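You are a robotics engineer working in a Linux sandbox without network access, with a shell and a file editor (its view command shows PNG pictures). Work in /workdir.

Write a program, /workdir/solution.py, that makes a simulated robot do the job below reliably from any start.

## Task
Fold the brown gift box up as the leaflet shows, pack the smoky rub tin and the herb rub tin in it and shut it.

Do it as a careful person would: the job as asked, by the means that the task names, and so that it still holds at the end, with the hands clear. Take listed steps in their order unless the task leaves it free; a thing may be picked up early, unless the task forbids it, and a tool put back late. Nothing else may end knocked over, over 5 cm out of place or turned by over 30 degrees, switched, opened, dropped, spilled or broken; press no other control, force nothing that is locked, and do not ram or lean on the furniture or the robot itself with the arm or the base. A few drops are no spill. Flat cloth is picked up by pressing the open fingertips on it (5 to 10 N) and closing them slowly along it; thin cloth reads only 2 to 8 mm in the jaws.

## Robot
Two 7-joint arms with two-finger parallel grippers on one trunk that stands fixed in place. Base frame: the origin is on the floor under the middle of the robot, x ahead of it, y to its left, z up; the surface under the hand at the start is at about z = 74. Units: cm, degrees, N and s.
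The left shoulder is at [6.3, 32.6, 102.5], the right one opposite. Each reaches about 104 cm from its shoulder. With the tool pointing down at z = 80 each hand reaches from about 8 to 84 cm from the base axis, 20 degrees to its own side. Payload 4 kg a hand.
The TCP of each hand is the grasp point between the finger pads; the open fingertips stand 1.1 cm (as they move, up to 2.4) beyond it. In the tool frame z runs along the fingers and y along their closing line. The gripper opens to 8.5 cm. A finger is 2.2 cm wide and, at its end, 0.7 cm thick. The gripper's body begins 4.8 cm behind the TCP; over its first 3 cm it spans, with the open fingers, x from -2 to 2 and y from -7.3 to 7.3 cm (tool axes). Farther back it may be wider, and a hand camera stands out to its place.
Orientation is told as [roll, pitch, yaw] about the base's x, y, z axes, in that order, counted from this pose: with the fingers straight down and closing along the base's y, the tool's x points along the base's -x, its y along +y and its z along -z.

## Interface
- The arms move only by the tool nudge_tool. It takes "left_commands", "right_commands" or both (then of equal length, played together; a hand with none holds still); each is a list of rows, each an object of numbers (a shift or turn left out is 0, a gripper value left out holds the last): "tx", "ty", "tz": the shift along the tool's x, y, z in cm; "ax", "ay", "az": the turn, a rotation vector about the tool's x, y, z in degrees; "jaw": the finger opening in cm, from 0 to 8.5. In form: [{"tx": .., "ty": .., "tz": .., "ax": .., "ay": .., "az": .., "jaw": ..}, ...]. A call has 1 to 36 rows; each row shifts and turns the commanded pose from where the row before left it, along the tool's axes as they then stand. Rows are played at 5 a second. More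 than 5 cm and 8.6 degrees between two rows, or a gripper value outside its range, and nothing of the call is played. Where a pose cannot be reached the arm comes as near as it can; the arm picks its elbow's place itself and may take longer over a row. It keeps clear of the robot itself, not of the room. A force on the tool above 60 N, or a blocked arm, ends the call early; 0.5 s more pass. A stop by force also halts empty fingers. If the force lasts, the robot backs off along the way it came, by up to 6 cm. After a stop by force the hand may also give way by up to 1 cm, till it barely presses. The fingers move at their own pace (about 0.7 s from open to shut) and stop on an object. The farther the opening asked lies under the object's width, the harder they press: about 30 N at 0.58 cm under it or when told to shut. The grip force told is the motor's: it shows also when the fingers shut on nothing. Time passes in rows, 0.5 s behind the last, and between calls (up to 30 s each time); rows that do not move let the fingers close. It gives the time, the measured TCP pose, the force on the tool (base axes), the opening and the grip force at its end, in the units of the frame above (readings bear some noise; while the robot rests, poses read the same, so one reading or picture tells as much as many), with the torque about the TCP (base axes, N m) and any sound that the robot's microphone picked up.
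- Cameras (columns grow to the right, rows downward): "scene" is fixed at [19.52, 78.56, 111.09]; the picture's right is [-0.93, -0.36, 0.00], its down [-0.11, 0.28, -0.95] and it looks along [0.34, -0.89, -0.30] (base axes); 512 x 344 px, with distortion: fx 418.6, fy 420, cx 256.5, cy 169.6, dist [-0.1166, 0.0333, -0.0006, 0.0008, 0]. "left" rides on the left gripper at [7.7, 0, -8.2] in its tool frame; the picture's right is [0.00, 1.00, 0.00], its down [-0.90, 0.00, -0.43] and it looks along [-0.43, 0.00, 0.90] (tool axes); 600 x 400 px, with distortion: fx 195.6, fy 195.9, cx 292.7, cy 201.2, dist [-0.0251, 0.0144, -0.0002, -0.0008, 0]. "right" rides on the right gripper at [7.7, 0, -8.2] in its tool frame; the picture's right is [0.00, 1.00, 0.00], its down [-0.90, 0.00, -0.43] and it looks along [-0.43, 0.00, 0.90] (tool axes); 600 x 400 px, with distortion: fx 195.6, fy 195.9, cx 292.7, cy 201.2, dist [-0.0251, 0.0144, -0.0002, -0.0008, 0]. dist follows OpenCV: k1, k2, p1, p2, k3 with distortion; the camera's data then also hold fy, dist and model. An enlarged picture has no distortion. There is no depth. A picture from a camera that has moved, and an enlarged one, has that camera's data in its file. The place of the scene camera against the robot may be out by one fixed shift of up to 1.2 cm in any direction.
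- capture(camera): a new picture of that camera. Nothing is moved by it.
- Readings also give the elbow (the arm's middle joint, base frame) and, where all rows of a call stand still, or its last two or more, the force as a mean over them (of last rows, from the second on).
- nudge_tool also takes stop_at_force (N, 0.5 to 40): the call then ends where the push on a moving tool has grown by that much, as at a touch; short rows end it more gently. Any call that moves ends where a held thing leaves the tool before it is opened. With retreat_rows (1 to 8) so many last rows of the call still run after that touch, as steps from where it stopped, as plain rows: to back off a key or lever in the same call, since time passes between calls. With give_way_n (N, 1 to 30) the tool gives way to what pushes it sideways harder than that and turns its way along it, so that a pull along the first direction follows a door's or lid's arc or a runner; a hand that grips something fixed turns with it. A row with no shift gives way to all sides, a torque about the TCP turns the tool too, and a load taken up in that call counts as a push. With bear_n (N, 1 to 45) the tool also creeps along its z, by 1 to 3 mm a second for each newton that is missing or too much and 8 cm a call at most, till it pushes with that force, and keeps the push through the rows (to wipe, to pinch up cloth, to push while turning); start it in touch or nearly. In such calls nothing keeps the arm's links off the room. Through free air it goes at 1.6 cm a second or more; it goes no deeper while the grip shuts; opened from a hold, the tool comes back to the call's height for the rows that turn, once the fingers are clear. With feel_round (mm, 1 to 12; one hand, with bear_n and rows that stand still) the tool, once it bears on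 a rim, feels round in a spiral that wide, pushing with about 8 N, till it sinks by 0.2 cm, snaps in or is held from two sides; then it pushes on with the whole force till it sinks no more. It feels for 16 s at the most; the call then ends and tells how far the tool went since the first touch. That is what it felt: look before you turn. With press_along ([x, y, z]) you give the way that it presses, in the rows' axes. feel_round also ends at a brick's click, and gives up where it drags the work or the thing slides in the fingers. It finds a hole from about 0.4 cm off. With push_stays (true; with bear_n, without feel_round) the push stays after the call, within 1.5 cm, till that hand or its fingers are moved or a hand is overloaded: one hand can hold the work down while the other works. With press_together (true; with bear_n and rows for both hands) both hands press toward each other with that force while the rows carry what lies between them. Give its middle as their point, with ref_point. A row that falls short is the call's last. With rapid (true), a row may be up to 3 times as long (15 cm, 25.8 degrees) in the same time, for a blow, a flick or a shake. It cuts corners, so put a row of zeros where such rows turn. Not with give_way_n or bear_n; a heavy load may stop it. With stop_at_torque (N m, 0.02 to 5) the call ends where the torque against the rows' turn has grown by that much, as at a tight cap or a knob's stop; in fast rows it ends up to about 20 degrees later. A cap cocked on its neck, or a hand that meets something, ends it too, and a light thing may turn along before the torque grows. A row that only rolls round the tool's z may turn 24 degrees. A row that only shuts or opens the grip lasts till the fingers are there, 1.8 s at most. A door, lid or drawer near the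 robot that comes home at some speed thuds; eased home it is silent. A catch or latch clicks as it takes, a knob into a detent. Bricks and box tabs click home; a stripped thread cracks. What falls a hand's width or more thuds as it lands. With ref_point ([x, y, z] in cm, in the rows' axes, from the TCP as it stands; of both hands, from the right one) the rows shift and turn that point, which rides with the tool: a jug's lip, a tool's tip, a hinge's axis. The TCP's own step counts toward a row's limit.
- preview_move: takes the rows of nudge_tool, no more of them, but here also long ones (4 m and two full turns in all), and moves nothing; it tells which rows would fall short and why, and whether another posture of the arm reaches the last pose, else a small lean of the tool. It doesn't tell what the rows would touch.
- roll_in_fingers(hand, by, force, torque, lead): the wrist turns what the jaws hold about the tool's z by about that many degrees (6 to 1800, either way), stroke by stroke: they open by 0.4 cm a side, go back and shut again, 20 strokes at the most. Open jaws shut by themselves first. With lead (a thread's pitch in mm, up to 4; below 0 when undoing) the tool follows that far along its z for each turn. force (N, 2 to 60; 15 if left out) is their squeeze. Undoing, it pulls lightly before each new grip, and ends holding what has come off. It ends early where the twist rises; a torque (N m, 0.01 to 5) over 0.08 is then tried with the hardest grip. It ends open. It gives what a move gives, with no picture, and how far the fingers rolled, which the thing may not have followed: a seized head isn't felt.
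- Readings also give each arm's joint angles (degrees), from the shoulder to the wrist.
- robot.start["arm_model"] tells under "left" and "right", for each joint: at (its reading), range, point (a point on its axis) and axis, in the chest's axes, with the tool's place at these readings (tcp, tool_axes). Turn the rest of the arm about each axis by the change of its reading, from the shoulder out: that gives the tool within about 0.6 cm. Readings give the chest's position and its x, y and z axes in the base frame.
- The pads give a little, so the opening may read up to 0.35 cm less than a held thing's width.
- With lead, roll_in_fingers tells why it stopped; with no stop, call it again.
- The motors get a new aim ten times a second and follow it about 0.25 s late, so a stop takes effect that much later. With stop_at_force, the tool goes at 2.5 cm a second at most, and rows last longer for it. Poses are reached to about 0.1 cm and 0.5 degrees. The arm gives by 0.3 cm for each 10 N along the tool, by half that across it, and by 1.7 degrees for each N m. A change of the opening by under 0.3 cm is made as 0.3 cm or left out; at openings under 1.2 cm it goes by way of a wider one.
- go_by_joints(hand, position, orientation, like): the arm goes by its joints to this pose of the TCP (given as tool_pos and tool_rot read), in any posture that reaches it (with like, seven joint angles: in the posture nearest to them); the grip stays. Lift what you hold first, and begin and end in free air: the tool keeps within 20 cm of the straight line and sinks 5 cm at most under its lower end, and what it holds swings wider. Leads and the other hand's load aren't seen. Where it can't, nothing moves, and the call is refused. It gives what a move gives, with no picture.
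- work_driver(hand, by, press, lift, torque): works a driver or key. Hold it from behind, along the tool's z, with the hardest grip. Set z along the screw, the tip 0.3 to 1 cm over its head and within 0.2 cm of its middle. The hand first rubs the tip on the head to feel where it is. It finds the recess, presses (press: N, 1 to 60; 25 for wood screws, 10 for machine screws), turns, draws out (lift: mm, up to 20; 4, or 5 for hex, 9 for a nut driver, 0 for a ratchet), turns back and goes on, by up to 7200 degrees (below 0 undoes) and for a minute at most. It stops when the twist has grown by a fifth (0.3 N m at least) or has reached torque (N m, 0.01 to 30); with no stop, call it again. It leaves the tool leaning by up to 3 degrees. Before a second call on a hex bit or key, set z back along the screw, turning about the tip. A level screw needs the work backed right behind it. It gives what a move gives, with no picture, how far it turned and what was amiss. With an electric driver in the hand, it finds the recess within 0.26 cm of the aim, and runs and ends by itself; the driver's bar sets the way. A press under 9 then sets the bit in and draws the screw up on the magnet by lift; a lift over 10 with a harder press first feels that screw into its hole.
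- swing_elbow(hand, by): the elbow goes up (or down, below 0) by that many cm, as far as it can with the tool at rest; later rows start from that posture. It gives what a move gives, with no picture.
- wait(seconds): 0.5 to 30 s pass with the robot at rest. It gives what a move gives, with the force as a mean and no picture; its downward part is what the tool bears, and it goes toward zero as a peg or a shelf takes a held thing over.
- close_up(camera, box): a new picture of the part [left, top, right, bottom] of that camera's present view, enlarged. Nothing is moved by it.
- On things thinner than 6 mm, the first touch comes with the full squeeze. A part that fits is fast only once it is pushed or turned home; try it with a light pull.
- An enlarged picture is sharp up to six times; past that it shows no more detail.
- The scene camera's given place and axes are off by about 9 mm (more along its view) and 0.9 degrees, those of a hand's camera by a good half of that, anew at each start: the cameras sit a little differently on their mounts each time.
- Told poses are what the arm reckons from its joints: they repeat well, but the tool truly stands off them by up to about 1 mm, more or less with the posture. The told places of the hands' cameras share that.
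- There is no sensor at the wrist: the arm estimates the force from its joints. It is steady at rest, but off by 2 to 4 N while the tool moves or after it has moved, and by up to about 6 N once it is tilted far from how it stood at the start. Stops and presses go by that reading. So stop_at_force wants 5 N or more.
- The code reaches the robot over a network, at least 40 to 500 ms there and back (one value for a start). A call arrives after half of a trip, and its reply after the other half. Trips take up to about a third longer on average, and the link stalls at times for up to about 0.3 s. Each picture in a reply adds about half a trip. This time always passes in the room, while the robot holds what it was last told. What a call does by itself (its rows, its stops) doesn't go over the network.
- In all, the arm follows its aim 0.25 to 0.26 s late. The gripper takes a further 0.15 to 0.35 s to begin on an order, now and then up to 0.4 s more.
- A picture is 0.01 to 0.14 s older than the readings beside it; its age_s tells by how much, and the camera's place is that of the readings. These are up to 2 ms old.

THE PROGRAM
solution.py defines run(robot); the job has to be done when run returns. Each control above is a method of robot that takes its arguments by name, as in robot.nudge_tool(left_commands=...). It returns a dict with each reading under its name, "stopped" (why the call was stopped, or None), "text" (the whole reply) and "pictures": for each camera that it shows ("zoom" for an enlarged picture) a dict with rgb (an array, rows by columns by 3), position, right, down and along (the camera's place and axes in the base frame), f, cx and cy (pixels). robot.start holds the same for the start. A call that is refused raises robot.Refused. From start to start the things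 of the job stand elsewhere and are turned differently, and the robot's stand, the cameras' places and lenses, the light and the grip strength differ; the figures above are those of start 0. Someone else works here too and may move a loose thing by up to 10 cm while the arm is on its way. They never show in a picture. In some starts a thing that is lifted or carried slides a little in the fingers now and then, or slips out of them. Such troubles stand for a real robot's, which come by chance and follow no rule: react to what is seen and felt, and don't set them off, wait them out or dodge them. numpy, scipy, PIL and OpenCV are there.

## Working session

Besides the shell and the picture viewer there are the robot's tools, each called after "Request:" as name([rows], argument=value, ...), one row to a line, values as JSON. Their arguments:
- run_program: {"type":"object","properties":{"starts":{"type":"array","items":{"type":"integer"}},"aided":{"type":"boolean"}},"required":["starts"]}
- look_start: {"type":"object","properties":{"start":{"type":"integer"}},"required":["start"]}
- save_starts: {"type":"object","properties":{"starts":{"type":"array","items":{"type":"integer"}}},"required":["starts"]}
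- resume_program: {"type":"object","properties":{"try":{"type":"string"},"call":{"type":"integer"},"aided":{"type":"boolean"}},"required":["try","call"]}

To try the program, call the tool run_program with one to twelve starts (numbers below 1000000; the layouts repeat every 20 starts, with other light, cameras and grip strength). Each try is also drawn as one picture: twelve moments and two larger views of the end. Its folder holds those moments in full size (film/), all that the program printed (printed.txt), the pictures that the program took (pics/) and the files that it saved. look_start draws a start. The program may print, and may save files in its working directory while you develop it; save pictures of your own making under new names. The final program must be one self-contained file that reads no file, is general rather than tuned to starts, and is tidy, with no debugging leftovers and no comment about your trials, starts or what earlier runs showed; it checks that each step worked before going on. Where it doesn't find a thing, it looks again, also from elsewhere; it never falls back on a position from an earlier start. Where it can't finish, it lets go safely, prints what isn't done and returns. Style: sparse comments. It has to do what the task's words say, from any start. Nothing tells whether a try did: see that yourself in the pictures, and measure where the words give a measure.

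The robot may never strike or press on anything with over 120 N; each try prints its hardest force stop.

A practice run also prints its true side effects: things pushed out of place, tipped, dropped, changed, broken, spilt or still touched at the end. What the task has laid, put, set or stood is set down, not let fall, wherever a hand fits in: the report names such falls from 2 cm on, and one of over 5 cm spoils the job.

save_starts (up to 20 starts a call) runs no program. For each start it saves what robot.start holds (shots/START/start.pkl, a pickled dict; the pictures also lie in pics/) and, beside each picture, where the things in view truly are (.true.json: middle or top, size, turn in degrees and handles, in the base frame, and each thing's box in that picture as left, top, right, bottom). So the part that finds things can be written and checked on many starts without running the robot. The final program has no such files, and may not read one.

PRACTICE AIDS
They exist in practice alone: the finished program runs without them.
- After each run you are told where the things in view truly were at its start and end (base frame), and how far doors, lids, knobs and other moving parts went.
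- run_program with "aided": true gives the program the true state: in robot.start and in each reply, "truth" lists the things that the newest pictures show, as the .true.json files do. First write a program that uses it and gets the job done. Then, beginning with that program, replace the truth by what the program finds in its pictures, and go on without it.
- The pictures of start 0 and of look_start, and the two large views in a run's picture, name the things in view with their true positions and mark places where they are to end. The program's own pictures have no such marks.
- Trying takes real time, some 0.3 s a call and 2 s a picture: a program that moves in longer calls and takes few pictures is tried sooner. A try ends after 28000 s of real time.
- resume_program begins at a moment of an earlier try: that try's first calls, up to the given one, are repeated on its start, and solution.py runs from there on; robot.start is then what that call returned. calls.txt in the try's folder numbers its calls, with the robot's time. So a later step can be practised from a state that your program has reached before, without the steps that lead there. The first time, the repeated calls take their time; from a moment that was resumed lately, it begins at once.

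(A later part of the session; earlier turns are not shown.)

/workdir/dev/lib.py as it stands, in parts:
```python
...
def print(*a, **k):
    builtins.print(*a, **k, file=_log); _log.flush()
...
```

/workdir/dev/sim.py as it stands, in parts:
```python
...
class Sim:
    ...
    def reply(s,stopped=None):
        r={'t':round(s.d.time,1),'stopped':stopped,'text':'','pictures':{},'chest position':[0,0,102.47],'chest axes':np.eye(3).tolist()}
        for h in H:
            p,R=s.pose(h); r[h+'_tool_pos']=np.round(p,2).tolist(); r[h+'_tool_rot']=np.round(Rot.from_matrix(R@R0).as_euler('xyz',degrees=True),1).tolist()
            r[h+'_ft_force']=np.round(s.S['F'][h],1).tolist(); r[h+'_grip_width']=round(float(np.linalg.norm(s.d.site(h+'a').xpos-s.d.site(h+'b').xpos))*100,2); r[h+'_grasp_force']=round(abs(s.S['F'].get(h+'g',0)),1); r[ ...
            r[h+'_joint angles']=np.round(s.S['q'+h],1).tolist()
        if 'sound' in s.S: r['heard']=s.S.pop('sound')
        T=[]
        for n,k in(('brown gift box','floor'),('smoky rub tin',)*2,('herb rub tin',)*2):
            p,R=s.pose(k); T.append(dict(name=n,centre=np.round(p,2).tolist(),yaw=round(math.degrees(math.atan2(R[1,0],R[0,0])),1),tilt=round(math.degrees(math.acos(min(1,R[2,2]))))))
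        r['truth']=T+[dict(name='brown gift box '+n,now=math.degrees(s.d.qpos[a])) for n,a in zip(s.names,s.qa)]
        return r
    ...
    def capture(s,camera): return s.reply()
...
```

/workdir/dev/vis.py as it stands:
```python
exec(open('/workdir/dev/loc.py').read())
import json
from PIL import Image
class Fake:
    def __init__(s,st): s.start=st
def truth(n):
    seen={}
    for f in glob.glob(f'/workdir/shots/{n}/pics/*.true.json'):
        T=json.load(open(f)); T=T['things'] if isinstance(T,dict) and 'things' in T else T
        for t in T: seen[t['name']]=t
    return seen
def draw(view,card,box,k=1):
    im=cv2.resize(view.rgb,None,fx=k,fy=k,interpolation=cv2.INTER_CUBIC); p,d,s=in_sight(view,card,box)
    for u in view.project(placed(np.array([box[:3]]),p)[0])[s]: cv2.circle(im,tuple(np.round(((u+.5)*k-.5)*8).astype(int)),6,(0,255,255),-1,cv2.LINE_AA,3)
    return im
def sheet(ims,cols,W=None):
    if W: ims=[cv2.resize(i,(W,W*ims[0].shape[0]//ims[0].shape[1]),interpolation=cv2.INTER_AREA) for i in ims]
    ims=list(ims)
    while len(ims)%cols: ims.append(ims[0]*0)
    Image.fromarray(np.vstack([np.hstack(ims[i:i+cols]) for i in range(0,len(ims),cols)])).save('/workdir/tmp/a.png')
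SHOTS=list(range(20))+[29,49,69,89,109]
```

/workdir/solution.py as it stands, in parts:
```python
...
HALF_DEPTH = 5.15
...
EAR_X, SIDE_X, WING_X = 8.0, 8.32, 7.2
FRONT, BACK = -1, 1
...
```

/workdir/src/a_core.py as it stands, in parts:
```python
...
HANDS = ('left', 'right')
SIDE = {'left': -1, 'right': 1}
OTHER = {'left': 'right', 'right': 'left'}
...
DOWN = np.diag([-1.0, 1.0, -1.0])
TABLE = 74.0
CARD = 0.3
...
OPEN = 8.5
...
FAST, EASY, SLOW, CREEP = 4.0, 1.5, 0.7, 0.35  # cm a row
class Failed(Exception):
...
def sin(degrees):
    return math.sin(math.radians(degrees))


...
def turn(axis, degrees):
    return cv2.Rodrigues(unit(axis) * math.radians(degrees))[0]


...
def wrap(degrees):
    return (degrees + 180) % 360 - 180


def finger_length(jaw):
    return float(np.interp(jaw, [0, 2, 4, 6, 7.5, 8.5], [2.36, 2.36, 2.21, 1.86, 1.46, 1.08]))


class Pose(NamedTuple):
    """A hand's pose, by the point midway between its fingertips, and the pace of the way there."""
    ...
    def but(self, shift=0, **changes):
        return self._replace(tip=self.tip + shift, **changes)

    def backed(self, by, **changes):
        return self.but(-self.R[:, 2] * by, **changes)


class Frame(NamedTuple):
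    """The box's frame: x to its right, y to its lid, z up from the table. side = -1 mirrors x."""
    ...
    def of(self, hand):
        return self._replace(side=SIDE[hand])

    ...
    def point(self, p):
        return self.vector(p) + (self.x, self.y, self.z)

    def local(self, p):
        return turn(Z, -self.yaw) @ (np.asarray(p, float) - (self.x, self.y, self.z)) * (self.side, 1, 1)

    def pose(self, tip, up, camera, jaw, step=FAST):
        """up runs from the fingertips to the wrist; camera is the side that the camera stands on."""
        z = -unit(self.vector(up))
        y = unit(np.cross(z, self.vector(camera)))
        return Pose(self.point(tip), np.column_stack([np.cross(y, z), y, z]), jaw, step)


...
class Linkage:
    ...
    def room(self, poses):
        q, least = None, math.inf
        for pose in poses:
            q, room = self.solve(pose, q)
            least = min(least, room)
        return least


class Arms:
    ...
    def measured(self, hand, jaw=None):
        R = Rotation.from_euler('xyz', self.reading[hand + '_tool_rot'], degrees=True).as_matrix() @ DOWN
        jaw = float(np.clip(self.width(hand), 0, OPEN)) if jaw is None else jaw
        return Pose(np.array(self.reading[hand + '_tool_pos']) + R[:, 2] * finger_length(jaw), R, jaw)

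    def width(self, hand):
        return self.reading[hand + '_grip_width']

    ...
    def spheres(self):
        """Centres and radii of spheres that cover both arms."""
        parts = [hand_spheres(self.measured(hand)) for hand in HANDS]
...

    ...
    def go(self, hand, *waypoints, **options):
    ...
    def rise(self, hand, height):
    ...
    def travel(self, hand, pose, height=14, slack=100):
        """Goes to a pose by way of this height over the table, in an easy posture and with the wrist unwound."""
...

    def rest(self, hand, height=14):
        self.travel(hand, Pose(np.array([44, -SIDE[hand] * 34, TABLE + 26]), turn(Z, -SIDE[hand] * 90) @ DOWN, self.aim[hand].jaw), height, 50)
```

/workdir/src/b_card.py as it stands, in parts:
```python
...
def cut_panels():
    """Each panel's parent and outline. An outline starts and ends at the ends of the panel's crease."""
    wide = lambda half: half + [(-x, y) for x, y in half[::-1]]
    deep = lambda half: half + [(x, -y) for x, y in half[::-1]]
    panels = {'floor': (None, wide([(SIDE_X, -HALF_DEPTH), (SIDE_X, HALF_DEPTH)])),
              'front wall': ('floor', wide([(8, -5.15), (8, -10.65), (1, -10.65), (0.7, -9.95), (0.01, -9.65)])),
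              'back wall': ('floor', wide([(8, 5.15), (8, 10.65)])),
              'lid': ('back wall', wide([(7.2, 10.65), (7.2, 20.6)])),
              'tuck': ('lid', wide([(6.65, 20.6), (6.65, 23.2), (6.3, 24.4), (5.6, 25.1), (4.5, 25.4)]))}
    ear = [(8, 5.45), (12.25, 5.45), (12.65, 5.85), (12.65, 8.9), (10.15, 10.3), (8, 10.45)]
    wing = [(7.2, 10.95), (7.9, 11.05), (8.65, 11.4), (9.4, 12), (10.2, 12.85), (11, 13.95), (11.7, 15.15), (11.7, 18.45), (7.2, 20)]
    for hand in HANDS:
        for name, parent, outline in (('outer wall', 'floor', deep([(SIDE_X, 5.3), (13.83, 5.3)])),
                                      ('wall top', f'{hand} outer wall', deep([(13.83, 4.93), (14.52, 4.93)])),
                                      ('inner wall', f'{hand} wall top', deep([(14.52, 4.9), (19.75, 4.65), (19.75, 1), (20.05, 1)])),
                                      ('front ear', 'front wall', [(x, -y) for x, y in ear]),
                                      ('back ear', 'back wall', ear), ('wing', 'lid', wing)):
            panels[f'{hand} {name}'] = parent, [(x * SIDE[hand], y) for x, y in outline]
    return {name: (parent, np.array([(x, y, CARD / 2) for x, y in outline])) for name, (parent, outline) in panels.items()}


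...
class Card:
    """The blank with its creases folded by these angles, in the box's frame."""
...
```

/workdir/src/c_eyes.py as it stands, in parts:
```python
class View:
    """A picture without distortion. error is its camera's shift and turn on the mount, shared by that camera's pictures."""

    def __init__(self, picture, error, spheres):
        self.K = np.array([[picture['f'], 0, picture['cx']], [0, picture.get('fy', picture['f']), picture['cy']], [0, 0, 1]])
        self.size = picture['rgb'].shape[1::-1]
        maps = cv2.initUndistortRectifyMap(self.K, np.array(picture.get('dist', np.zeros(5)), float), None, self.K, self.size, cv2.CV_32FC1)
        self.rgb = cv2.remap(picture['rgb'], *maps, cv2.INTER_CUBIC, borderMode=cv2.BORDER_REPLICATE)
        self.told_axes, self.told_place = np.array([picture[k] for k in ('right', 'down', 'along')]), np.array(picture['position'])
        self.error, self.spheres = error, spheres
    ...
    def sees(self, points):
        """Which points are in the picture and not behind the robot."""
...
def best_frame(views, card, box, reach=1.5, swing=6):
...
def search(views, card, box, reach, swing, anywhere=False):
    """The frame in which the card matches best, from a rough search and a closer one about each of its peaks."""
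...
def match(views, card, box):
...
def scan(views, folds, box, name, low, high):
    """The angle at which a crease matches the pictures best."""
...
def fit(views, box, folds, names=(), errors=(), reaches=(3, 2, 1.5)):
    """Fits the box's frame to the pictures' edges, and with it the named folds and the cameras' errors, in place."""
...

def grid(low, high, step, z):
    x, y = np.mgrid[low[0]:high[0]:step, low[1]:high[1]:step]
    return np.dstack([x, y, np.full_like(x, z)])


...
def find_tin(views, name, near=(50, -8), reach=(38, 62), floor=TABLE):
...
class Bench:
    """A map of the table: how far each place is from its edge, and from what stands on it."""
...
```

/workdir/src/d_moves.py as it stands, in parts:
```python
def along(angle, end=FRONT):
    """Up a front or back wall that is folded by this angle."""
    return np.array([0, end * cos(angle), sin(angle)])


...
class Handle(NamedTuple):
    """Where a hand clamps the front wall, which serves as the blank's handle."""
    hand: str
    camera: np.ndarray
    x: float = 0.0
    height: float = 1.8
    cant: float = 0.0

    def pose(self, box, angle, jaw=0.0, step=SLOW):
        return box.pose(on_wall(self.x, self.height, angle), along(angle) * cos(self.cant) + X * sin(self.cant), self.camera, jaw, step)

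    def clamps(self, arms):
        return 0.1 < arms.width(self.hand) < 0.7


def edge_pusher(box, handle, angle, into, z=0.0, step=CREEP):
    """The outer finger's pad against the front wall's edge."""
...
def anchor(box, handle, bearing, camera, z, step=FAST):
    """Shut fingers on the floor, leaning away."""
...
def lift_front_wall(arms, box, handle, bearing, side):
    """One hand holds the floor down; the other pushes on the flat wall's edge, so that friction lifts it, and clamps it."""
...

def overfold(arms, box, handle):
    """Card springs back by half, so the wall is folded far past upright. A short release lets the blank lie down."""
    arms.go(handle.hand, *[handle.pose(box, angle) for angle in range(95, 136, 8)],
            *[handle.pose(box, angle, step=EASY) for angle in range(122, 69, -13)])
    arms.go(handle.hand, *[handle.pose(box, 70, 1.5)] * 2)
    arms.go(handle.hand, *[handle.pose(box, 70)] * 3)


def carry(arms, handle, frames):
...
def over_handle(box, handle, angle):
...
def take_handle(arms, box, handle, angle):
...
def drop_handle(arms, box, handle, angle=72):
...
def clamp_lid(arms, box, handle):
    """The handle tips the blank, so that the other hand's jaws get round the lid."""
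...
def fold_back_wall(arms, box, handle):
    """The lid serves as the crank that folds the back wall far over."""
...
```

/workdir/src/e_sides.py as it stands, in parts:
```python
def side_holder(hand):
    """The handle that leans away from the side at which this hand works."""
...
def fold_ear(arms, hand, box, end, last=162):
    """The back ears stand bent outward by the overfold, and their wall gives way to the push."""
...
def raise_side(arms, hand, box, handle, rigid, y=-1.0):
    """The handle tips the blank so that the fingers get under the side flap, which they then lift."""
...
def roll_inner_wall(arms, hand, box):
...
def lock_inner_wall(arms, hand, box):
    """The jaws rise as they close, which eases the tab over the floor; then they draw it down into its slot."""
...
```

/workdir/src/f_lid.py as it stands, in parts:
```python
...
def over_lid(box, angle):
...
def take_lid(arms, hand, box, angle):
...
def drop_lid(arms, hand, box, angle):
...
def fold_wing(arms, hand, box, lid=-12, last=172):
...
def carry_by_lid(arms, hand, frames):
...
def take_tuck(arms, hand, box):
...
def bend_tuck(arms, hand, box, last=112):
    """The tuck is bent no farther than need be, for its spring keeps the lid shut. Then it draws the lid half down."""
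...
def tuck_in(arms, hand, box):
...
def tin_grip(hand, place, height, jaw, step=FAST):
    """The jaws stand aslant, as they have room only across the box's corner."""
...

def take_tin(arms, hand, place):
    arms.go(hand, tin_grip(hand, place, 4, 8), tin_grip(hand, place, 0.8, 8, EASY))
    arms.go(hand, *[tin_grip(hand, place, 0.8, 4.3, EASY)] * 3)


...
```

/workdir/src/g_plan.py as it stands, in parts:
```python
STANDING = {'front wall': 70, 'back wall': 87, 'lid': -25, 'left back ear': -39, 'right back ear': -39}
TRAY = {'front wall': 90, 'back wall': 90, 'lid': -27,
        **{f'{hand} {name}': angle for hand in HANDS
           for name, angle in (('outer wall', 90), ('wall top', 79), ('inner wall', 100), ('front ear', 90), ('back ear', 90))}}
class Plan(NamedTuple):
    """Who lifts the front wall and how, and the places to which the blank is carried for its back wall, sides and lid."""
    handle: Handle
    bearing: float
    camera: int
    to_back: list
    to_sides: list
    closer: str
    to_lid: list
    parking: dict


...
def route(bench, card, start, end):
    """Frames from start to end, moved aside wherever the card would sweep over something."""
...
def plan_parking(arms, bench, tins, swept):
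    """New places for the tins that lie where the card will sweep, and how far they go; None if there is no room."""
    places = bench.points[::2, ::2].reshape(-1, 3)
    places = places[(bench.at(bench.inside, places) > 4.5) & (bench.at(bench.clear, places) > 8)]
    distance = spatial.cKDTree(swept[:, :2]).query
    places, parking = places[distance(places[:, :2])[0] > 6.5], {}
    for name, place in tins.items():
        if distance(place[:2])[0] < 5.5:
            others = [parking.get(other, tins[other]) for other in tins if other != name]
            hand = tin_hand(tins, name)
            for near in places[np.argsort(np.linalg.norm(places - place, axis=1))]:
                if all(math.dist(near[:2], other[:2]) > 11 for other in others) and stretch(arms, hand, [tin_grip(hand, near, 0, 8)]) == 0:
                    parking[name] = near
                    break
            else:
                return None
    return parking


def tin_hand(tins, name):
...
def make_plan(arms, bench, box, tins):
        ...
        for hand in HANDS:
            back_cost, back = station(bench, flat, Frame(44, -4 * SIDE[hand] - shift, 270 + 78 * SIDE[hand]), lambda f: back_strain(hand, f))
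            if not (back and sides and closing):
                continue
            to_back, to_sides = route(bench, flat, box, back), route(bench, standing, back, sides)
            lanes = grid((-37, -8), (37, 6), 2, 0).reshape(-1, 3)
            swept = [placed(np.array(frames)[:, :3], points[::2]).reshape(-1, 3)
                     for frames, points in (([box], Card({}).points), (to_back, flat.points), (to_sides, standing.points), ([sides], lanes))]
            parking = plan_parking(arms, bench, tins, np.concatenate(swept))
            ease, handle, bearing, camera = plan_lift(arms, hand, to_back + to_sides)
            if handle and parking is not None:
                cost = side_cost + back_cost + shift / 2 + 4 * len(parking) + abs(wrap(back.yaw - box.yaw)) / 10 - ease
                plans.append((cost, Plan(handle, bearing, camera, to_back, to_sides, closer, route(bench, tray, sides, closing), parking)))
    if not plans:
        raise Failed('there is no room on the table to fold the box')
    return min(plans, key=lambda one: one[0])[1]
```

View /workdir/runs/034_start17/film.png

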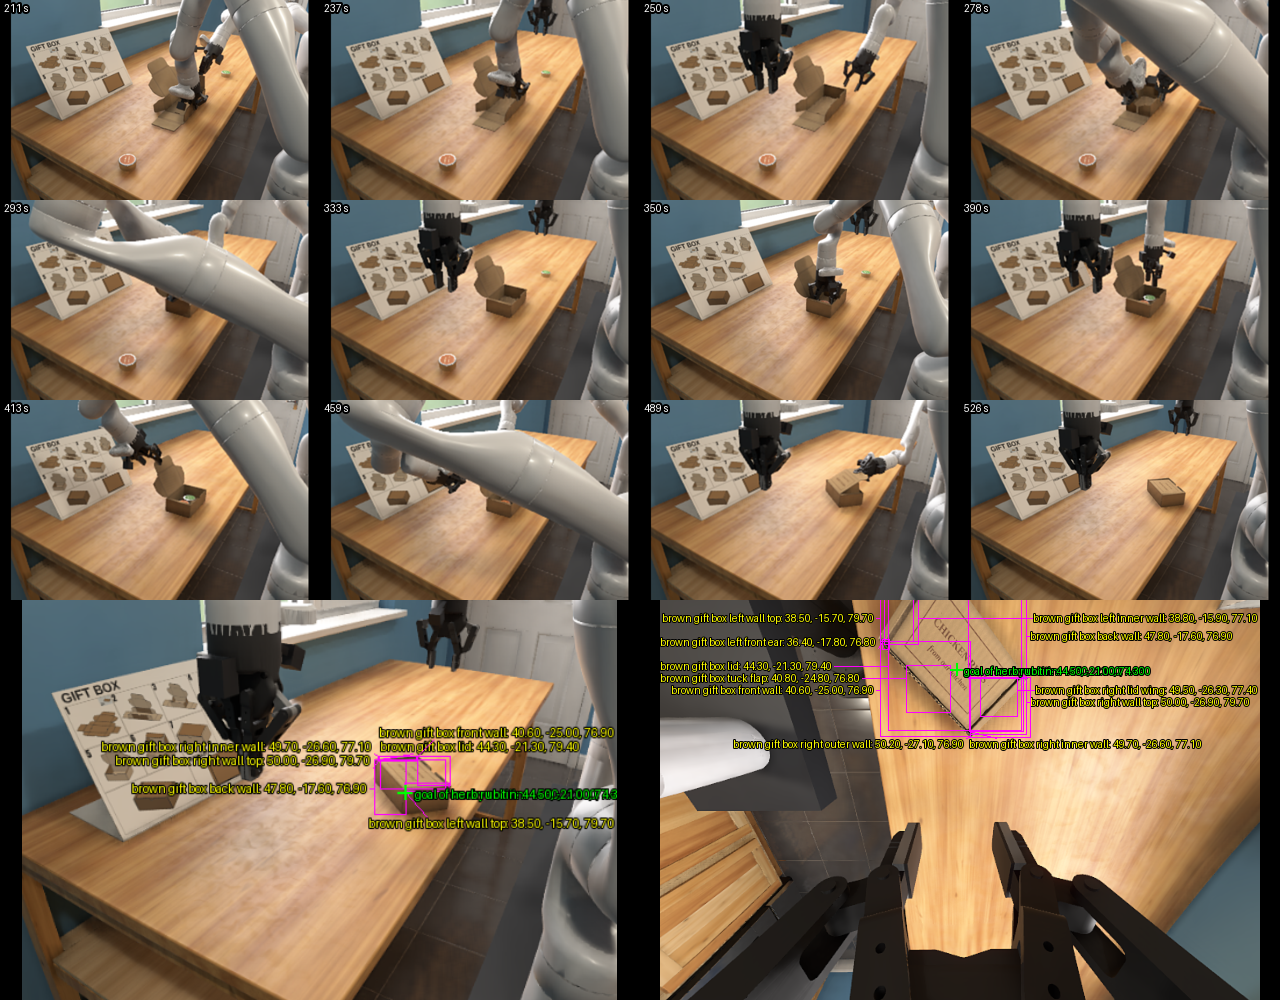

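```bash
cd /workdir; python3 - <<'E'
import re
p='src/g_plan.py'; s=open(p).read()
s=s.replace('''    to_back: list
    to_sides: list
    closer: str
    to_lid: list
    parking: dict
''','''    back: Frame
    sides: Frame
    closing: Frame
    closer: str
    swept: np.ndarray
''')
s=s.replace('''            parking = plan_parking(arms, bench, tins, np.concatenate(swept))
''','''            swept = np.concatenate(swept)
            parking = plan_parking(arms, bench, tins, swept)
''')
s=s.replace("Plan(handle, bearing, camera, to_back, to_sides, closer, route(bench, tray, sides, closing), parking)","Plan(handle, bearing, camera, back, sides, closing, closer, swept)")
s=s.replace('"""New places for the tins that lie where the card will sweep, and how far they go; None if there is no room."""','"""New places for the tins that lie where the card will sweep; None if there is no room."""')
open(p,'w').write(s)
p='src/a_core.py'; s=open(p).read()
i=s.index("    def rest(self, hand, height=14):")
s=s[:i].rstrip()+'\n'
open(p,'w').write(s)
E
cat > src/h_job.py <<'E'


TINS = ('smoky', 'herb')
TRIES = 4


def lookout(hand, target, jaw, yaw=90, tilt=30, distance=39):
    """The pose in which a hand's camera sees this point clear of the fingers."""
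    R = turn(Z, -SIDE[hand] * yaw) @ DOWN @ turn(Y, tilt)
    return Pose(target + R @ (distance * sin(6) - 7.7, 0, 8.2 + finger_length(jaw) - distance), R, jaw)


class Eyes:
    def __init__(self, arms):
        self.arms = arms
        self.errors = {hand: np.zeros(6) for hand in HANDS}

    def view(self, hand, reply=None):
        reply = reply or self.arms.robot.capture(camera=hand)
        return View(reply['pictures'][hand], self.errors[hand], self.arms.spheres())

    def look(self, target, yaw=90, tilt=30, apart=0):
        """Both hands' views of a point. The hand that is farther from the middle moves first."""
        arms = self.arms
        for hand in sorted(HANDS, key=lambda one: SIDE[one] * (arms.aim[one].tip[1] - target[1])):
            arms.travel(hand, lookout(hand, target - Y * SIDE[hand] * apart, arms.aim[hand].jaw, yaw, tilt), 24, 50)
        return [self.view(hand) for hand in HANDS]

    def look_again(self, target, count):
        return self.look(target, *((90, 30, 0), (200, 0, 15), (130, 20, 5))[count % 3])


class Job:
    def __init__(self, robot):
        self.arms = Arms(robot)
        self.eyes = Eyes(self.arms)
        self.box = self.bench = self.plan = None
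        self.views, self.folds, self.tins, self.locked = [], {}, {}, set()

    def survey(self):
        """Finds the flat blank. Its views from all round also tell how the cameras sit on their mounts."""
        card, errors = Card({}), list(self.eyes.errors.values())
        anywhere = lambda views: search(views, card, Frame(48, 0, 0), 27.5, 180, True)
        views = [self.eyes.view(hand, self.arms.robot.start) for hand in HANDS]
        box = anywhere(views)
        for _ in range(TRIES):
            target = np.clip(box.point((0, 5, 0)), (36, -25, 0), (58, 25, TABLE))
            views += self.eyes.look_again(target, 1) + self.eyes.look(target)
            box = anywhere(views[-2:])
            kept = [view for view in views if match([view], card, best_frame([view], card, box)) > 0.3]
            if all(view in kept for view in views[-4:]):
                box = fit(kept, box, {}, errors=errors, reaches=(6, 4, 3, 2, 1.5))
                if match(kept, card, box) > 0.45:
                    self.box, self.views, self.bench = box, kept, Bench(kept, box)
                    return
        raise Failed('the blank is not to be seen')

    def look(self, expected):
        """Finds the box anew, and the angles of the creases that a step was to change."""
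        for count in range(TRIES):
            views = self.eyes.look_again(self.box.point((0, 3, 1)), count)
            box, folds, quality = locate(views, self.box, self.folds, expected)
            if quality > 0.35:
                self.box, self.folds, self.views = box, folds, views
                return
        raise Failed('the box is not to be seen')

    def tin_near(self, views, name, reach):
        place = find_tin(views, name, self.tins[name][:2], (reach, reach))
        if place is not None and self.in_box(place):
            place = find_tin(views, name, place[:2], (2, 2), TABLE + CARD)
        return place

    def in_box(self, place):
        return bool(self.locked) and bool((np.abs(self.box.local(place)[:2]) < (SIDE_X, HALF_DEPTH)).all())

    def seek_tin(self, name):
        views = self.views
        for target in ((45, 25), (45, -35), (60, 0), (40, 0), None):
            place = find_tin(views, name)
            if place is not None:
                self.tins[name] = place
                return
            if target:
                views = self.eyes.look_again(np.array([*target, TABLE]), 1)
        raise Failed(f'the {name} rub tin is not to be seen')

    def stand_aside(self, hand, height=14):
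        y = float(np.clip(self.box.y - SIDE[hand] * 34, -55, 52))
        self.arms.travel(hand, Pose(np.array([44, y, TABLE + 26]), turn(Z, -SIDE[hand] * 90) @ DOWN, self.arms.aim[hand].jaw), height, 50)

    def let_go(self):
        """Hands that are still low open and draw back; a tin is first lowered on to what is under it."""
        arms = self.arms
        for hand in HANDS:
            if holds_tin(arms, hand) and arms.reading[hand + '_grasp_force'] > 10:
                here = arms.aim[hand]
                arms.go(hand, here.but(Z * (TABLE + 0.6 - here.tip[2]), step=SLOW), stop_at_force=8)
            if arms.aim[hand].tip[2] < TABLE + 20 and arms.width(hand) > 0.1 and arms.reading[hand + '_grasp_force'] > 10:
                free = arms.measured(hand, min(arms.width(hand) + 2, OPEN))
                arms.go(hand, free, free, free)
                arms.go(hand, free.backed(7, step=EASY))

    def see_to(self, done, step, expected, *args):
        """Takes a step and looks at its outcome, until it is done."""
        for _ in range(TRIES):
            if done():
                return
            try:
                step(*args)
            except (Failed, self.arms.robot.Refused) as trouble:
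                print(f'Trying again: {trouble}')
                self.let_go()
            self.look(expected)
        if not done():
            raise Failed('it did not work in several tries')

    def pick_tin(self, hand, name):
        """Looks on the way down, as the tin may have been moved."""
        arms = self.arms
        for _ in range(TRIES):
            jaw, heights = (6.2, (11, 8.5)) if self.in_box(self.tins[name]) else (8, (13, 5))
            for height in heights:
                arms.travel(hand, tin_grip(hand, self.tins[name], height, jaw), height if arms.aim[hand].tip[2] < TABLE + 14 else 14)
                place = self.tin_near([self.eyes.view(hand)], name, 12)
                if place is None:
                    raise Failed(f'the {name} rub tin is not where it was')
                moved, self.tins[name] = math.dist(place[:2], self.tins[name][:2]) > 1.5, place
                if moved:
                    arms.rise(hand, heights[0])
                    break
            else:
                return take_tin(arms, hand, place, jaw)
        raise Failed(f'the {name} rub tin keeps moving')

    def move_tin(self, hand, name, goal):
        arms, others = self.arms, [place for other, place in self.tins.items() if other != name]
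        self.stand_aside(OTHER[hand])
        self.pick_tin(hand, name)
        for waypoints in tin_way(hand, self.tins[name], goal, self.box, self.in_box(goal), others):
            if holds_tin(arms, hand):
                arms.go(hand, *waypoints)
        if not holds_tin(arms, hand):
            self.tins[name] = arms.measured(hand).tip
            raise Failed(f'the {name} rub tin is not in the fingers')
        self.tins[name] = goal
        set_tin(arms, hand, goal, *((0.4, 5.7) if self.in_box(goal) else (0, 8)))

    def follow_tins(self):
        for name in TINS:
            place = self.tin_near(self.views, name, 13)
            if place is not None:
                self.tins[name] = place
            elif any(view.sees(self.tins[name][None])[0] for view in self.views):
                self.seek_tin(name)

    def parking(self):
        self.follow_tins()
        return plan_parking(self.arms, self.bench, self.tins, self.plan.swept) or {}

    def park_tin(self):
        name, place = next(iter(self.parking().items()))
        self.move_tin(tin_hand(self.tins, name), name, place)

    def clear_table(self):
        self.see_to(lambda: not self.parking(), self.park_tin, {})

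    def hold(self, handle):
        angle = self.folds['front wall']
        self.arms.travel(handle.hand, over_handle(self.box, handle, angle), 24)
        take_handle(self.arms, self.box, handle, angle)
        self.check_grip(handle.hand)

    def check_grip(self, hand):
        if not 0.1 < self.arms.width(hand) < 0.7:
            raise Failed(f'the card is not in the {hand} hand')

    def lift_front(self):
        arms, box = self.arms, self.box
        self.plan = make_plan(arms, self.bench, box, self.tins)
        self.clear_table()
        handle, bearing, camera = self.plan[:3]
        for hand in HANDS:
            self.stand_aside(hand)
        arms.travel(OTHER[handle.hand], anchor(box, handle, bearing, camera, 3))
        arms.travel(handle.hand, edge_pusher(box, handle, 0, -1.2, 3, FAST))
        views, card = [self.eyes.view(hand) for hand in HANDS], Card(self.folds)
        near = best_frame(views, card, box)
        if match(views, card, near) < 0.3 or not close(near, box, 0.8, 3):
            raise Failed('the blank has been moved')
        lift_front_wall(arms, box, handle, bearing, camera)
        self.check_grip(handle.hand)
        self.stand_aside(OTHER[handle.hand])

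    def carry_to(self, goal):
        """The hand has the front wall."""
        handle = self.plan.handle
        for frames in np.array_split(route(self.bench, Card(self.folds), self.box, goal), 1):
            carry(self.arms, handle, [Frame(*frame[:3]) for frame in frames])
        self.check_grip(handle.hand)
        self.box = goal

    def fold_front(self):
        if self.folds.get('front wall', 0) < 35:
            self.lift_front()
        else:
            self.stand_aside(OTHER[self.plan.handle.hand])
            self.hold(self.plan.handle)
        self.carry_to(self.plan.back)
        overfold(self.arms, self.box, self.plan.handle)
        drop_handle(self.arms, self.box, self.plan.handle)

    def shift(self, goal):
        self.stand_aside(OTHER[self.plan.handle.hand])
        self.hold(self.plan.handle)
        self.carry_to(goal)
        drop_handle(self.arms, self.box, self.plan.handle)

    def bring(self, goal, step):
        self.see_to(lambda: close(self.box, goal, 3, 8), step, {name: self.folds[name] for name in ('front wall', 'lid') if name in self.folds}, goal)

    def fold_back(self):
        arms, handle = self.arms, self.plan.handle
        self.bring(self.plan.back, self.shift)
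        self.stand_aside(OTHER[handle.hand])
        self.hold(handle)
        clamp_lid(arms, self.box, handle)
        for hand in HANDS:
            self.check_grip(hand)
        fold_back_wall(arms, self.box, handle)
        drop_handle(arms, self.box, handle)

    def hold_down(self, hand):
        """The other hand holds the front wall upright and the floor down, so that this one can work at its side."""
        box, handle, angle = self.box.of(hand), side_holder(hand), self.folds['front wall']
        self.arms.travel(handle.hand, over_handle(box, handle, angle), 24)
        take_handle(self.arms, box, handle, angle)
        self.check_grip(handle.hand)
        self.arms.go(handle.hand, handle.pose(box, 90).but(-Z * 0.5))
        return box, handle

    def ears_out(self, hand):
        return [end for end, name in ((BACK, 'back'), (FRONT, 'front')) if self.folds.get(f'{hand} {name} ear', 0) < 60]

    def fold_ears(self, hand):
        box, handle = self.hold_down(hand)
        for end in self.ears_out(hand):
            fold_ear(self.arms, hand, box, end)
        drop_handle(self.arms, box, handle, 76)

    def fold_side(self, hand):
        box, handle = self.hold_down(hand)
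        raise_side(self.arms, hand, box, handle, bool(self.locked))
        roll_inner_wall(self.arms, hand, box)
        if lock_inner_wall(self.arms, hand, box):
            self.locked.add(hand)
        drop_handle(self.arms, box, handle, 88)

    def tin_spot(self, name):
        """Where a tin belongs: at the end of the box that the other one leaves free."""
        other = next(place for other, place in self.tins.items() if other != name)
        side = -np.sign(self.box.local(other)[0]) if self.in_box(other) else SIDE[tin_hand(self.tins, name)]
        return self.box.point((2.9 * side, 0.2, 0))

    def packed(self, name):
        self.follow_tins()
        return self.in_box(self.tins[name]) and self.box.local(self.tins[name])[0] * np.sign(self.box.local(self.tin_spot(name))[0]) > 2.4

    def pack(self, name):
        self.move_tin(tin_hand(self.tins, name), name, self.tin_spot(name))

    def hold_lid(self, hand):
        self.arms.travel(hand, over_lid(self.box.of(hand), self.folds['lid']), 26)
        take_lid(self.arms, hand, self.box, self.folds['lid'])
        self.check_grip(hand)

    def bend_wing(self, hand):
        self.hold_lid(OTHER[hand])
        fold_wing(self.arms, hand, self.box)
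        drop_lid(self.arms, OTHER[hand], self.box, -18)

    def shift_by_lid(self, goal):
        hand = self.plan.closer
        self.stand_aside(OTHER[hand])
        self.hold_lid(hand)
        carry_by_lid(self.arms, hand, route(self.bench, Card(self.folds), self.box, goal))
        self.check_grip(hand)
        self.box = goal
        drop_lid(self.arms, hand, goal, -18)

    def fold_tuck(self):
        hand = self.plan.closer
        self.stand_aside(OTHER[hand])
        self.hold_lid(hand)
        take_tuck(self.arms, hand, self.box)
        self.check_grip(hand)
        bend_tuck(self.arms, hand, self.box)

    def shut(self):
        self.stand_aside(self.plan.closer)
        tuck_in(self.arms, self.plan.closer, self.box)

    def steps(self):
        """Does the job, and names each part of it before it begins."""
        folded = lambda name, least: lambda: self.folds.get(name, 0) >= least
        yield 'finding the blank and the tins'
        self.survey()
        for name in TINS:
            self.seek_tin(name)
        yield 'folding the front wall'
        self.see_to(folded('front wall', 55), self.fold_front, {'front wall': 66})
        yield 'folding the back wall'
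        self.see_to(folded('back wall', 78), self.fold_back, STANDING)
        self.clear_table()
        self.bring(self.plan.sides, self.shift)
        for hand in HANDS:
            yield f'folding the {hand} ears'
            self.see_to(lambda: not self.ears_out(hand), self.fold_ears, {'front wall': 68, f'{hand} back ear': 83, f'{hand} front ear': 83}, hand)
        for hand in HANDS[::-1]:
            yield f'locking the {hand} side wall'
            self.see_to(folded(f'{hand} outer wall', 82), self.fold_side, {name: angle for name, angle in TRAY.items() if OTHER[hand] not in name}, hand)
        for name in TINS:
            yield f'packing the {name} rub tin'
            self.see_to(lambda: self.packed(name), self.pack, {}, name)
        for hand in (self.plan.closer, OTHER[self.plan.closer]):
            yield f'folding the {hand} wing'
            self.see_to(folded(f'{hand} wing', 76), self.bend_wing, {'lid': -24, f'{hand} wing': 87}, hand)
        yield 'bending the tuck'
        self.bring(self.plan.closing, self.shift_by_lid)
        self.see_to(folded('tuck', 35), self.fold_tuck, {'lid': 25, 'tuck': 51})
        yield 'shutting the lid'
        self.see_to(folded('lid', 84), self.shut, {'lid': 90, 'tuck': 88})


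def run(robot):
    job, part = Job(robot), None
    try:
        for part in job.steps():
            pass
    except (Failed, robot.Refused) as trouble:
        print(f'Not done, from {part} on: {trouble}')
        job.let_go()
        for hand in HANDS:
            job.arms.rise(hand, 24)
E
python3 - <<'E'
p='/workdir/src/c_eyes.py'; s=open(p).read()
s=s.replace('''def grid(low, high, step, z):''','''def close(a, b, distance, swing):
    return math.dist(a[:2], b[:2]) < distance and abs(wrap(a.yaw - b.yaw)) < swing


def locate(views, box, before, expected):
    """The box's frame and folds after a step that was to bring the folds from before to expected, and how well they match."""
    best = box, before, -1
    for guess, reach in (({**before, **expected}, 0), (before, 0), ({**before, **expected}, 12), (before, 12)):
        folds = dict(guess)
        frame = search(views, Card(folds), box, reach, 40) if reach else best_frame(views, Card(folds), box)
        for name, angle in expected.items():
            ends = angle, before.get(name, 0)
            folds[name] = scan(views, folds, frame, name, min(ends) - 10, max(ends) + 10)
        frame = fit(views, frame, folds, list(expected))
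        best = max(best, (frame, folds, match(views, Card(folds), frame)), key=lambda one: one[2])
        if best[2] > 0.5:
            break
    return best


def grid(low, high, step, z):''')
open(p,'w').write(s)
p='/workdir/src/f_lid.py'; s=open(p).read()
i=s.index("def take_tin(")
s=s[:i]+'''def take_tin(arms, hand, place, jaw):
    height = place[2] - TABLE - TIN_HEIGHT + 0.8
    arms.go(hand, tin_grip(hand, place, height + 3.2, jaw, EASY), tin_grip(hand, place, height, jaw, EASY))
    arms.go(hand, *[tin_grip(hand, place, height, 4.3, EASY)] * 3)


def holds_tin(arms, hand):
    return 4.65 < arms.width(hand) < 5.4


def tin_way(hand, start, goal, box, boxed, others):
    """The legs of a tin's way: low over the bare table, and higher only where something is to be crossed."""
    held = lambda place, height, step=2.5: tin_grip(hand, place, height, 4.3, step)
    line = np.linspace(start, goal, 41)
    crossed = [(np.abs(box.local(place)[:2]) < ((15, 12) if boxed else (27, 32))).all() or any(math.dist(place[:2], other[:2]) < 10 for other in others)
               for place in line]
    if not any(crossed):
        return [[held(start, 2.2, EASY)], [held(goal, 2.2)]]
    edge = line[crossed.index(True)]
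    return [[held(start, 2.2, EASY)], [held(edge, 2.2)], [held(edge, 8.5), held(goal, 8.5)]]


def set_tin(arms, hand, place, floor, jaw):
    arms.go(hand, tin_grip(hand, place, floor + 2, 4.3, EASY), tin_grip(hand, place, floor + 0.75, 4.3, CREEP))
    arms.go(hand, *[tin_grip(hand, place, floor + 0.75, jaw, EASY)] * 3)
    arms.go(hand, tin_grip(hand, place, 9, jaw, EASY))
'''
open(p,'w').write(s)
p='/workdir/src/d_moves.py'; s=open(p).read()
s=s.replace('''def overfold(arms, box, handle):
    """Card springs back by half, so the wall is folded far past upright. A short release lets the blank lie down."""''','''def overfold(arms, box, handle):
    """Card springs back by half, so the wall is folded far past upright."""''')
s=s.replace('''    arms.go(handle.hand, *[handle.pose(box, 70, 1.5)] * 2)
    arms.go(handle.hand, *[handle.pose(box, 70)] * 3)
''','')
s=s.replace('''
    def clamps(self, arms):
        return 0.1 < arms.width(self.hand) < 0.7
''','')
open(p,'w').write(s)
E
cat runs/028_start4/log.txt | cut -c1-150 | head -30; python3 - <<'E'
import sys; exec(open('/workdir/dev/vis.py').read())
for n in range(20):
    T=truth(n); print(n,[np.round(T[k]['centre'][:2]).tolist() for k in ('brown gift box','smoky rub tin','herb rub tin')], [ (k,np.round(t.get('centre',[0,0])[:2]).tolist()) for k,t in T.items() if 'gift box' not in k and 'rub tin' not in k])
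E
```

```text
165
Handle(hand='right', camera=array([-1., -0., -0.]), x=2.5, height=1.8, cant=0.0) -30 -1
lift_front_wall1 t26.9  box(45.7,-3.9,-0.1) -39 t0 L:F-5,5,28 w0.0 g21 e1.3 q[ -7  62 -47  99  18  24 156] R:F0,1,1 w4.08 g0 e0.2 q[  8  40 -26 120  4
lift_front_wall2 t29.8  box(45.8,-3.9,-0.1) -39 t0 L:F-4,5,27 w0.0 g21 e1.3 q[ -7  62 -47  99  18  24 156] R:F-12,-12,11 w4.39 g10 e1.2 q[  9  42 -28 
lift_front_wall3 t33.7 FW=6 box(46.1,-3.7,-0.1) -39 t0 L:F-2,5,26 w0.0 g21 e1.3 q[ -7  62 -47  99  18  24 156] R:F0,2,2 w4.08 g1 e0.1 q[  8  41 -27 11
lift_front_wall4 t37.5 FW=51 box(46.1,-3.7,-0.1) -39 t0 L:F-1,5,26 w0.0 g21 e1.3 q[ -7  62 -47  99  18  24 156] R:F-5,-6,4 w4.25 g6 e0.6 q[  7  40 -33
lift_front_wall5 t39.8 FW=75 box(46.1,-3.7,-0.1) -39 t0 L:F-1,5,26 w0.0 g22 e1.3 q[ -7  62 -47  99  18  24 156] R:F-3,0,1 w4.11 g2 e0.3 q[  9  43 -32 
lift_front_wall6 t42.3 FW=83 box(46.1,-3.7,-0.1) -39 t0 L:F-1,5,26 w0.0 g21 e1.3 q[ -7  62 -47  99  18  24 156] R:F2,4,-1 w0.27 g24 e0.4 q[  9  42 -31
lift_front_wall7 t43.9 FW=84 box(45.9,-3.9,0.0) -39 t0 L:F2,-1,1 w0.0 g21 e0.1 q[-20  51 -56  98  13  40 159] R:F0,1,2 w0.27 g24 e0.2 q[  9  42 -31 11
carry1 t51.3 FW=70 box(47.1,-10.2,-0.1) -90 t0 R:F0,0,3 w0.27 g24 e0.2 q[ 58  35  23 132  22   0  28] 
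overfold1 t57.2 FW=70 box(47.1,-10.3,0.0) -90 t0 R:F1,-1,6 w0.27 g24 e0.3 q[ 57  34  23 132  26  -1  24] 
overfold2 t60.0 FW=65 box(46.9,-10.3,0.0) -90 t0 R:F1,0,0 w1.5 g0 e0.3 q[ 58  34  23 133  26  -1  24] 
overfold3 t62.1 FW=70 box(47.0,-10.3,0.0) -90 t0 R:F2,1,1 w0.27 g24 e0.3 q[ 58  34  23 133  26  -1  24] 
drop_handle1 t63.9 FW=65 box(47.0,-10.3,0.0) -90 t0 R:F1,1,-1 w2.99 g0 e0.1 q[ 52  34  17 130  26   4  25] 
drop_handle2 t65.6 FW=65 box(47.0,-10.3,0.0) -90 t0 R:F-2,1,-2 w2.99 g0 e0.1 q[ 51  22  12 129  25  17  27] 
take_handle1 t87.0 FW=65 box(47.0,-10.3,0.0) -90 t0 L:F0,-1,0 w4.01 g0 e0.1 q[ 51  45 -11 100  44  34  -5] 
take_handle2 t89.3 FW=72 box(47.2,-10.3,-0.1) -90 t0 L:F1,-1,2 w0.27 g24 e0.3 q[ 51  44 -11 100  44  34  -5] 
carry1 t95.3 FW=70 box(43.9,3.8,0.0) -168 t0 L:F0,-1,4 w0.27 g24 e0.2 q[-17  52 -53 116  58  26  97] 
fold_back_wall1 t104.8 FW=46 box(44.0,3.7,0.0) -168 t0 L:F2,-2,3 w0.27 g24 e0.3 q[-34  63 -49 125  72  -2 104] R:F-1,0,1 w8.02 g0 e0.0 q[-28  51 -11  
fold_back_wall2 t107.1 FW=46 box(44.0,3.7,0.0) -168 t0 L:F2,-1,4 w0.27 g24 e0.3 q[-35  63 -50 125  72  -1 104] R:F-3,0,-2 w8.02 g0 e0.1 q[-21  56 -15 
fold_back_wall3 t109.6 FW=46 box(44.0,3.7,0.0) -168 t0 L:F2,-1,5 w0.27 g24 e0.3 q[-35  63 -50 125  72  -1 104] R:F-2,1,0 w0.0 g23 e0.0 q[-21  56 -15 1
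fold_back_wall4 t113.0 FW=85 box(43.9,3.8,-0.1) -168 t0 L:F0,0,7 w0.27 g24 e0.3 q[ -4  51 -51 106  52  45  94] R:F-3,1,-1 w0.0 g23 e0.1 q[-12  42 -13 
fold_back_wall5 t117.5 FW=85 box(43.9,3.8,0.0) -168 t0 L:F-2,-1,2 w0.27 g24 e0.3 q[ -4  51 -51 106  52  44  94] R:F-2,1,-2 w0.0 g24 e0.1 q[ 44  30   9
fold_back_wall6 t120.5 FW=60 box(44.0,3.7,0.0) -169 t0 L:F-1,-3,2 w0.31 g25 e0.3 q[-24  54 -51 122  64  12  98] R:F-1,2,-2 w0.0 g24 e0.1 q[ 55  37  11
fold_back_wall7 t123.4 FW=60 box(44.0,3.7,-0.1) -168 t0 L:F0,-2,3 w0.27 g24 e0.3 q[-24  54 -51 122  64  12  98] R:F-1,1,0 w0.0 g24 e0.1 q[ 57  42  11 
fold_back_wall8 t127.7 FW=75 box(44.0,3.9,-0.1) -168 t0 L:F-1,0,6 w0.27 g24 e0.3 q[-13  51 -52 114  57  32  95] R:F-2,-2,-2 w0.0 g23 e0.1 q[ 42  29   
fold_back_wall9 t129.3 FW=75 box(44.0,3.9,0.0) -168 t0 L:F0,0,4 w0.27 g24 e0.3 q[-13  51 -52 114  57  31  95] R:F-2,-1,-2 w2.99 g0 e0.1 q[ 42  29   8 
fold_back_wall10 t131.2 FW=75 box(44.0,3.9,0.0) -168 t0 L:F1,-1,2 w0.27 g24 e0.3 q[-13  51 -52 114  57  31  95] 
carry1 t149.3 FW=69 box(47.2,-10.4,0.0) -91 t0 L:F0,0,5 w0.31 g24 e0.3 q[ 54  44  -8 101  46  33  -8] 
0 [[45.0, 11.0], [43.0, 28.0], [43.0, -28.0]] []
1 [[51.0, 0.0], [50.0, 33.0], [55.0, -32.0]] []
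2 [[45.0, -7.0], [38.0, 11.0], [55.0, -48.0]] []
3 [[52.0, -12.0], [46.0, 14.0], [38.0, -21.0]] []
4 [[46.0, -4.0], [50.0, 32.0], [34.0, -27.0]] []
5 [[35.0, 4.0], [34.0, 27.0], [34.0, -28.0]] []
6 [[42.0, 1.0], [29.0, 26.0], [29.0, -21.0]] []
7 [[39.0, -11.0], [55.0, 19.0], [40.0, -35.0]] []
8 [[38.0, 5.0], [34.0, 32.0], [27.0, -25.0]] []
9 [[43.0, -2.0], [56.0, 13.0], [40.0, -45.0]] []
10 [[44.0, -10.0], [55.0, 18.0], [38.0, -34.0]] []
11 [[42.0, -0.0], [58.0, 24.0], [62.0, -29.0]] []
12 [[50.0, 5.0], [44.0, 33.0], [43.0, -19.0]] []
13 [[38.0, 0.0], [38.0, 17.0], [29.0, -41.0]] []
14 [[35.0, 15.0], [27.0, 30.0], [38.0, -12.0]] []
15 [[57.0, 12.0], [29.0, 17.0], [72.0, -24.0]] []
16 [[50.0, -6.0], [40.0, 26.0], [37.0, -31.0]] []
17 [[44.0, 5.0], [46.0, 32.0], [39.0, -23.0]] []
18 [[51.0, -4.0], [37.0, 8.0], [50.0, -41.0]] []
19 [[41.0, -18.0], [29.0, 22.0], [29.0, -41.0]] []
```

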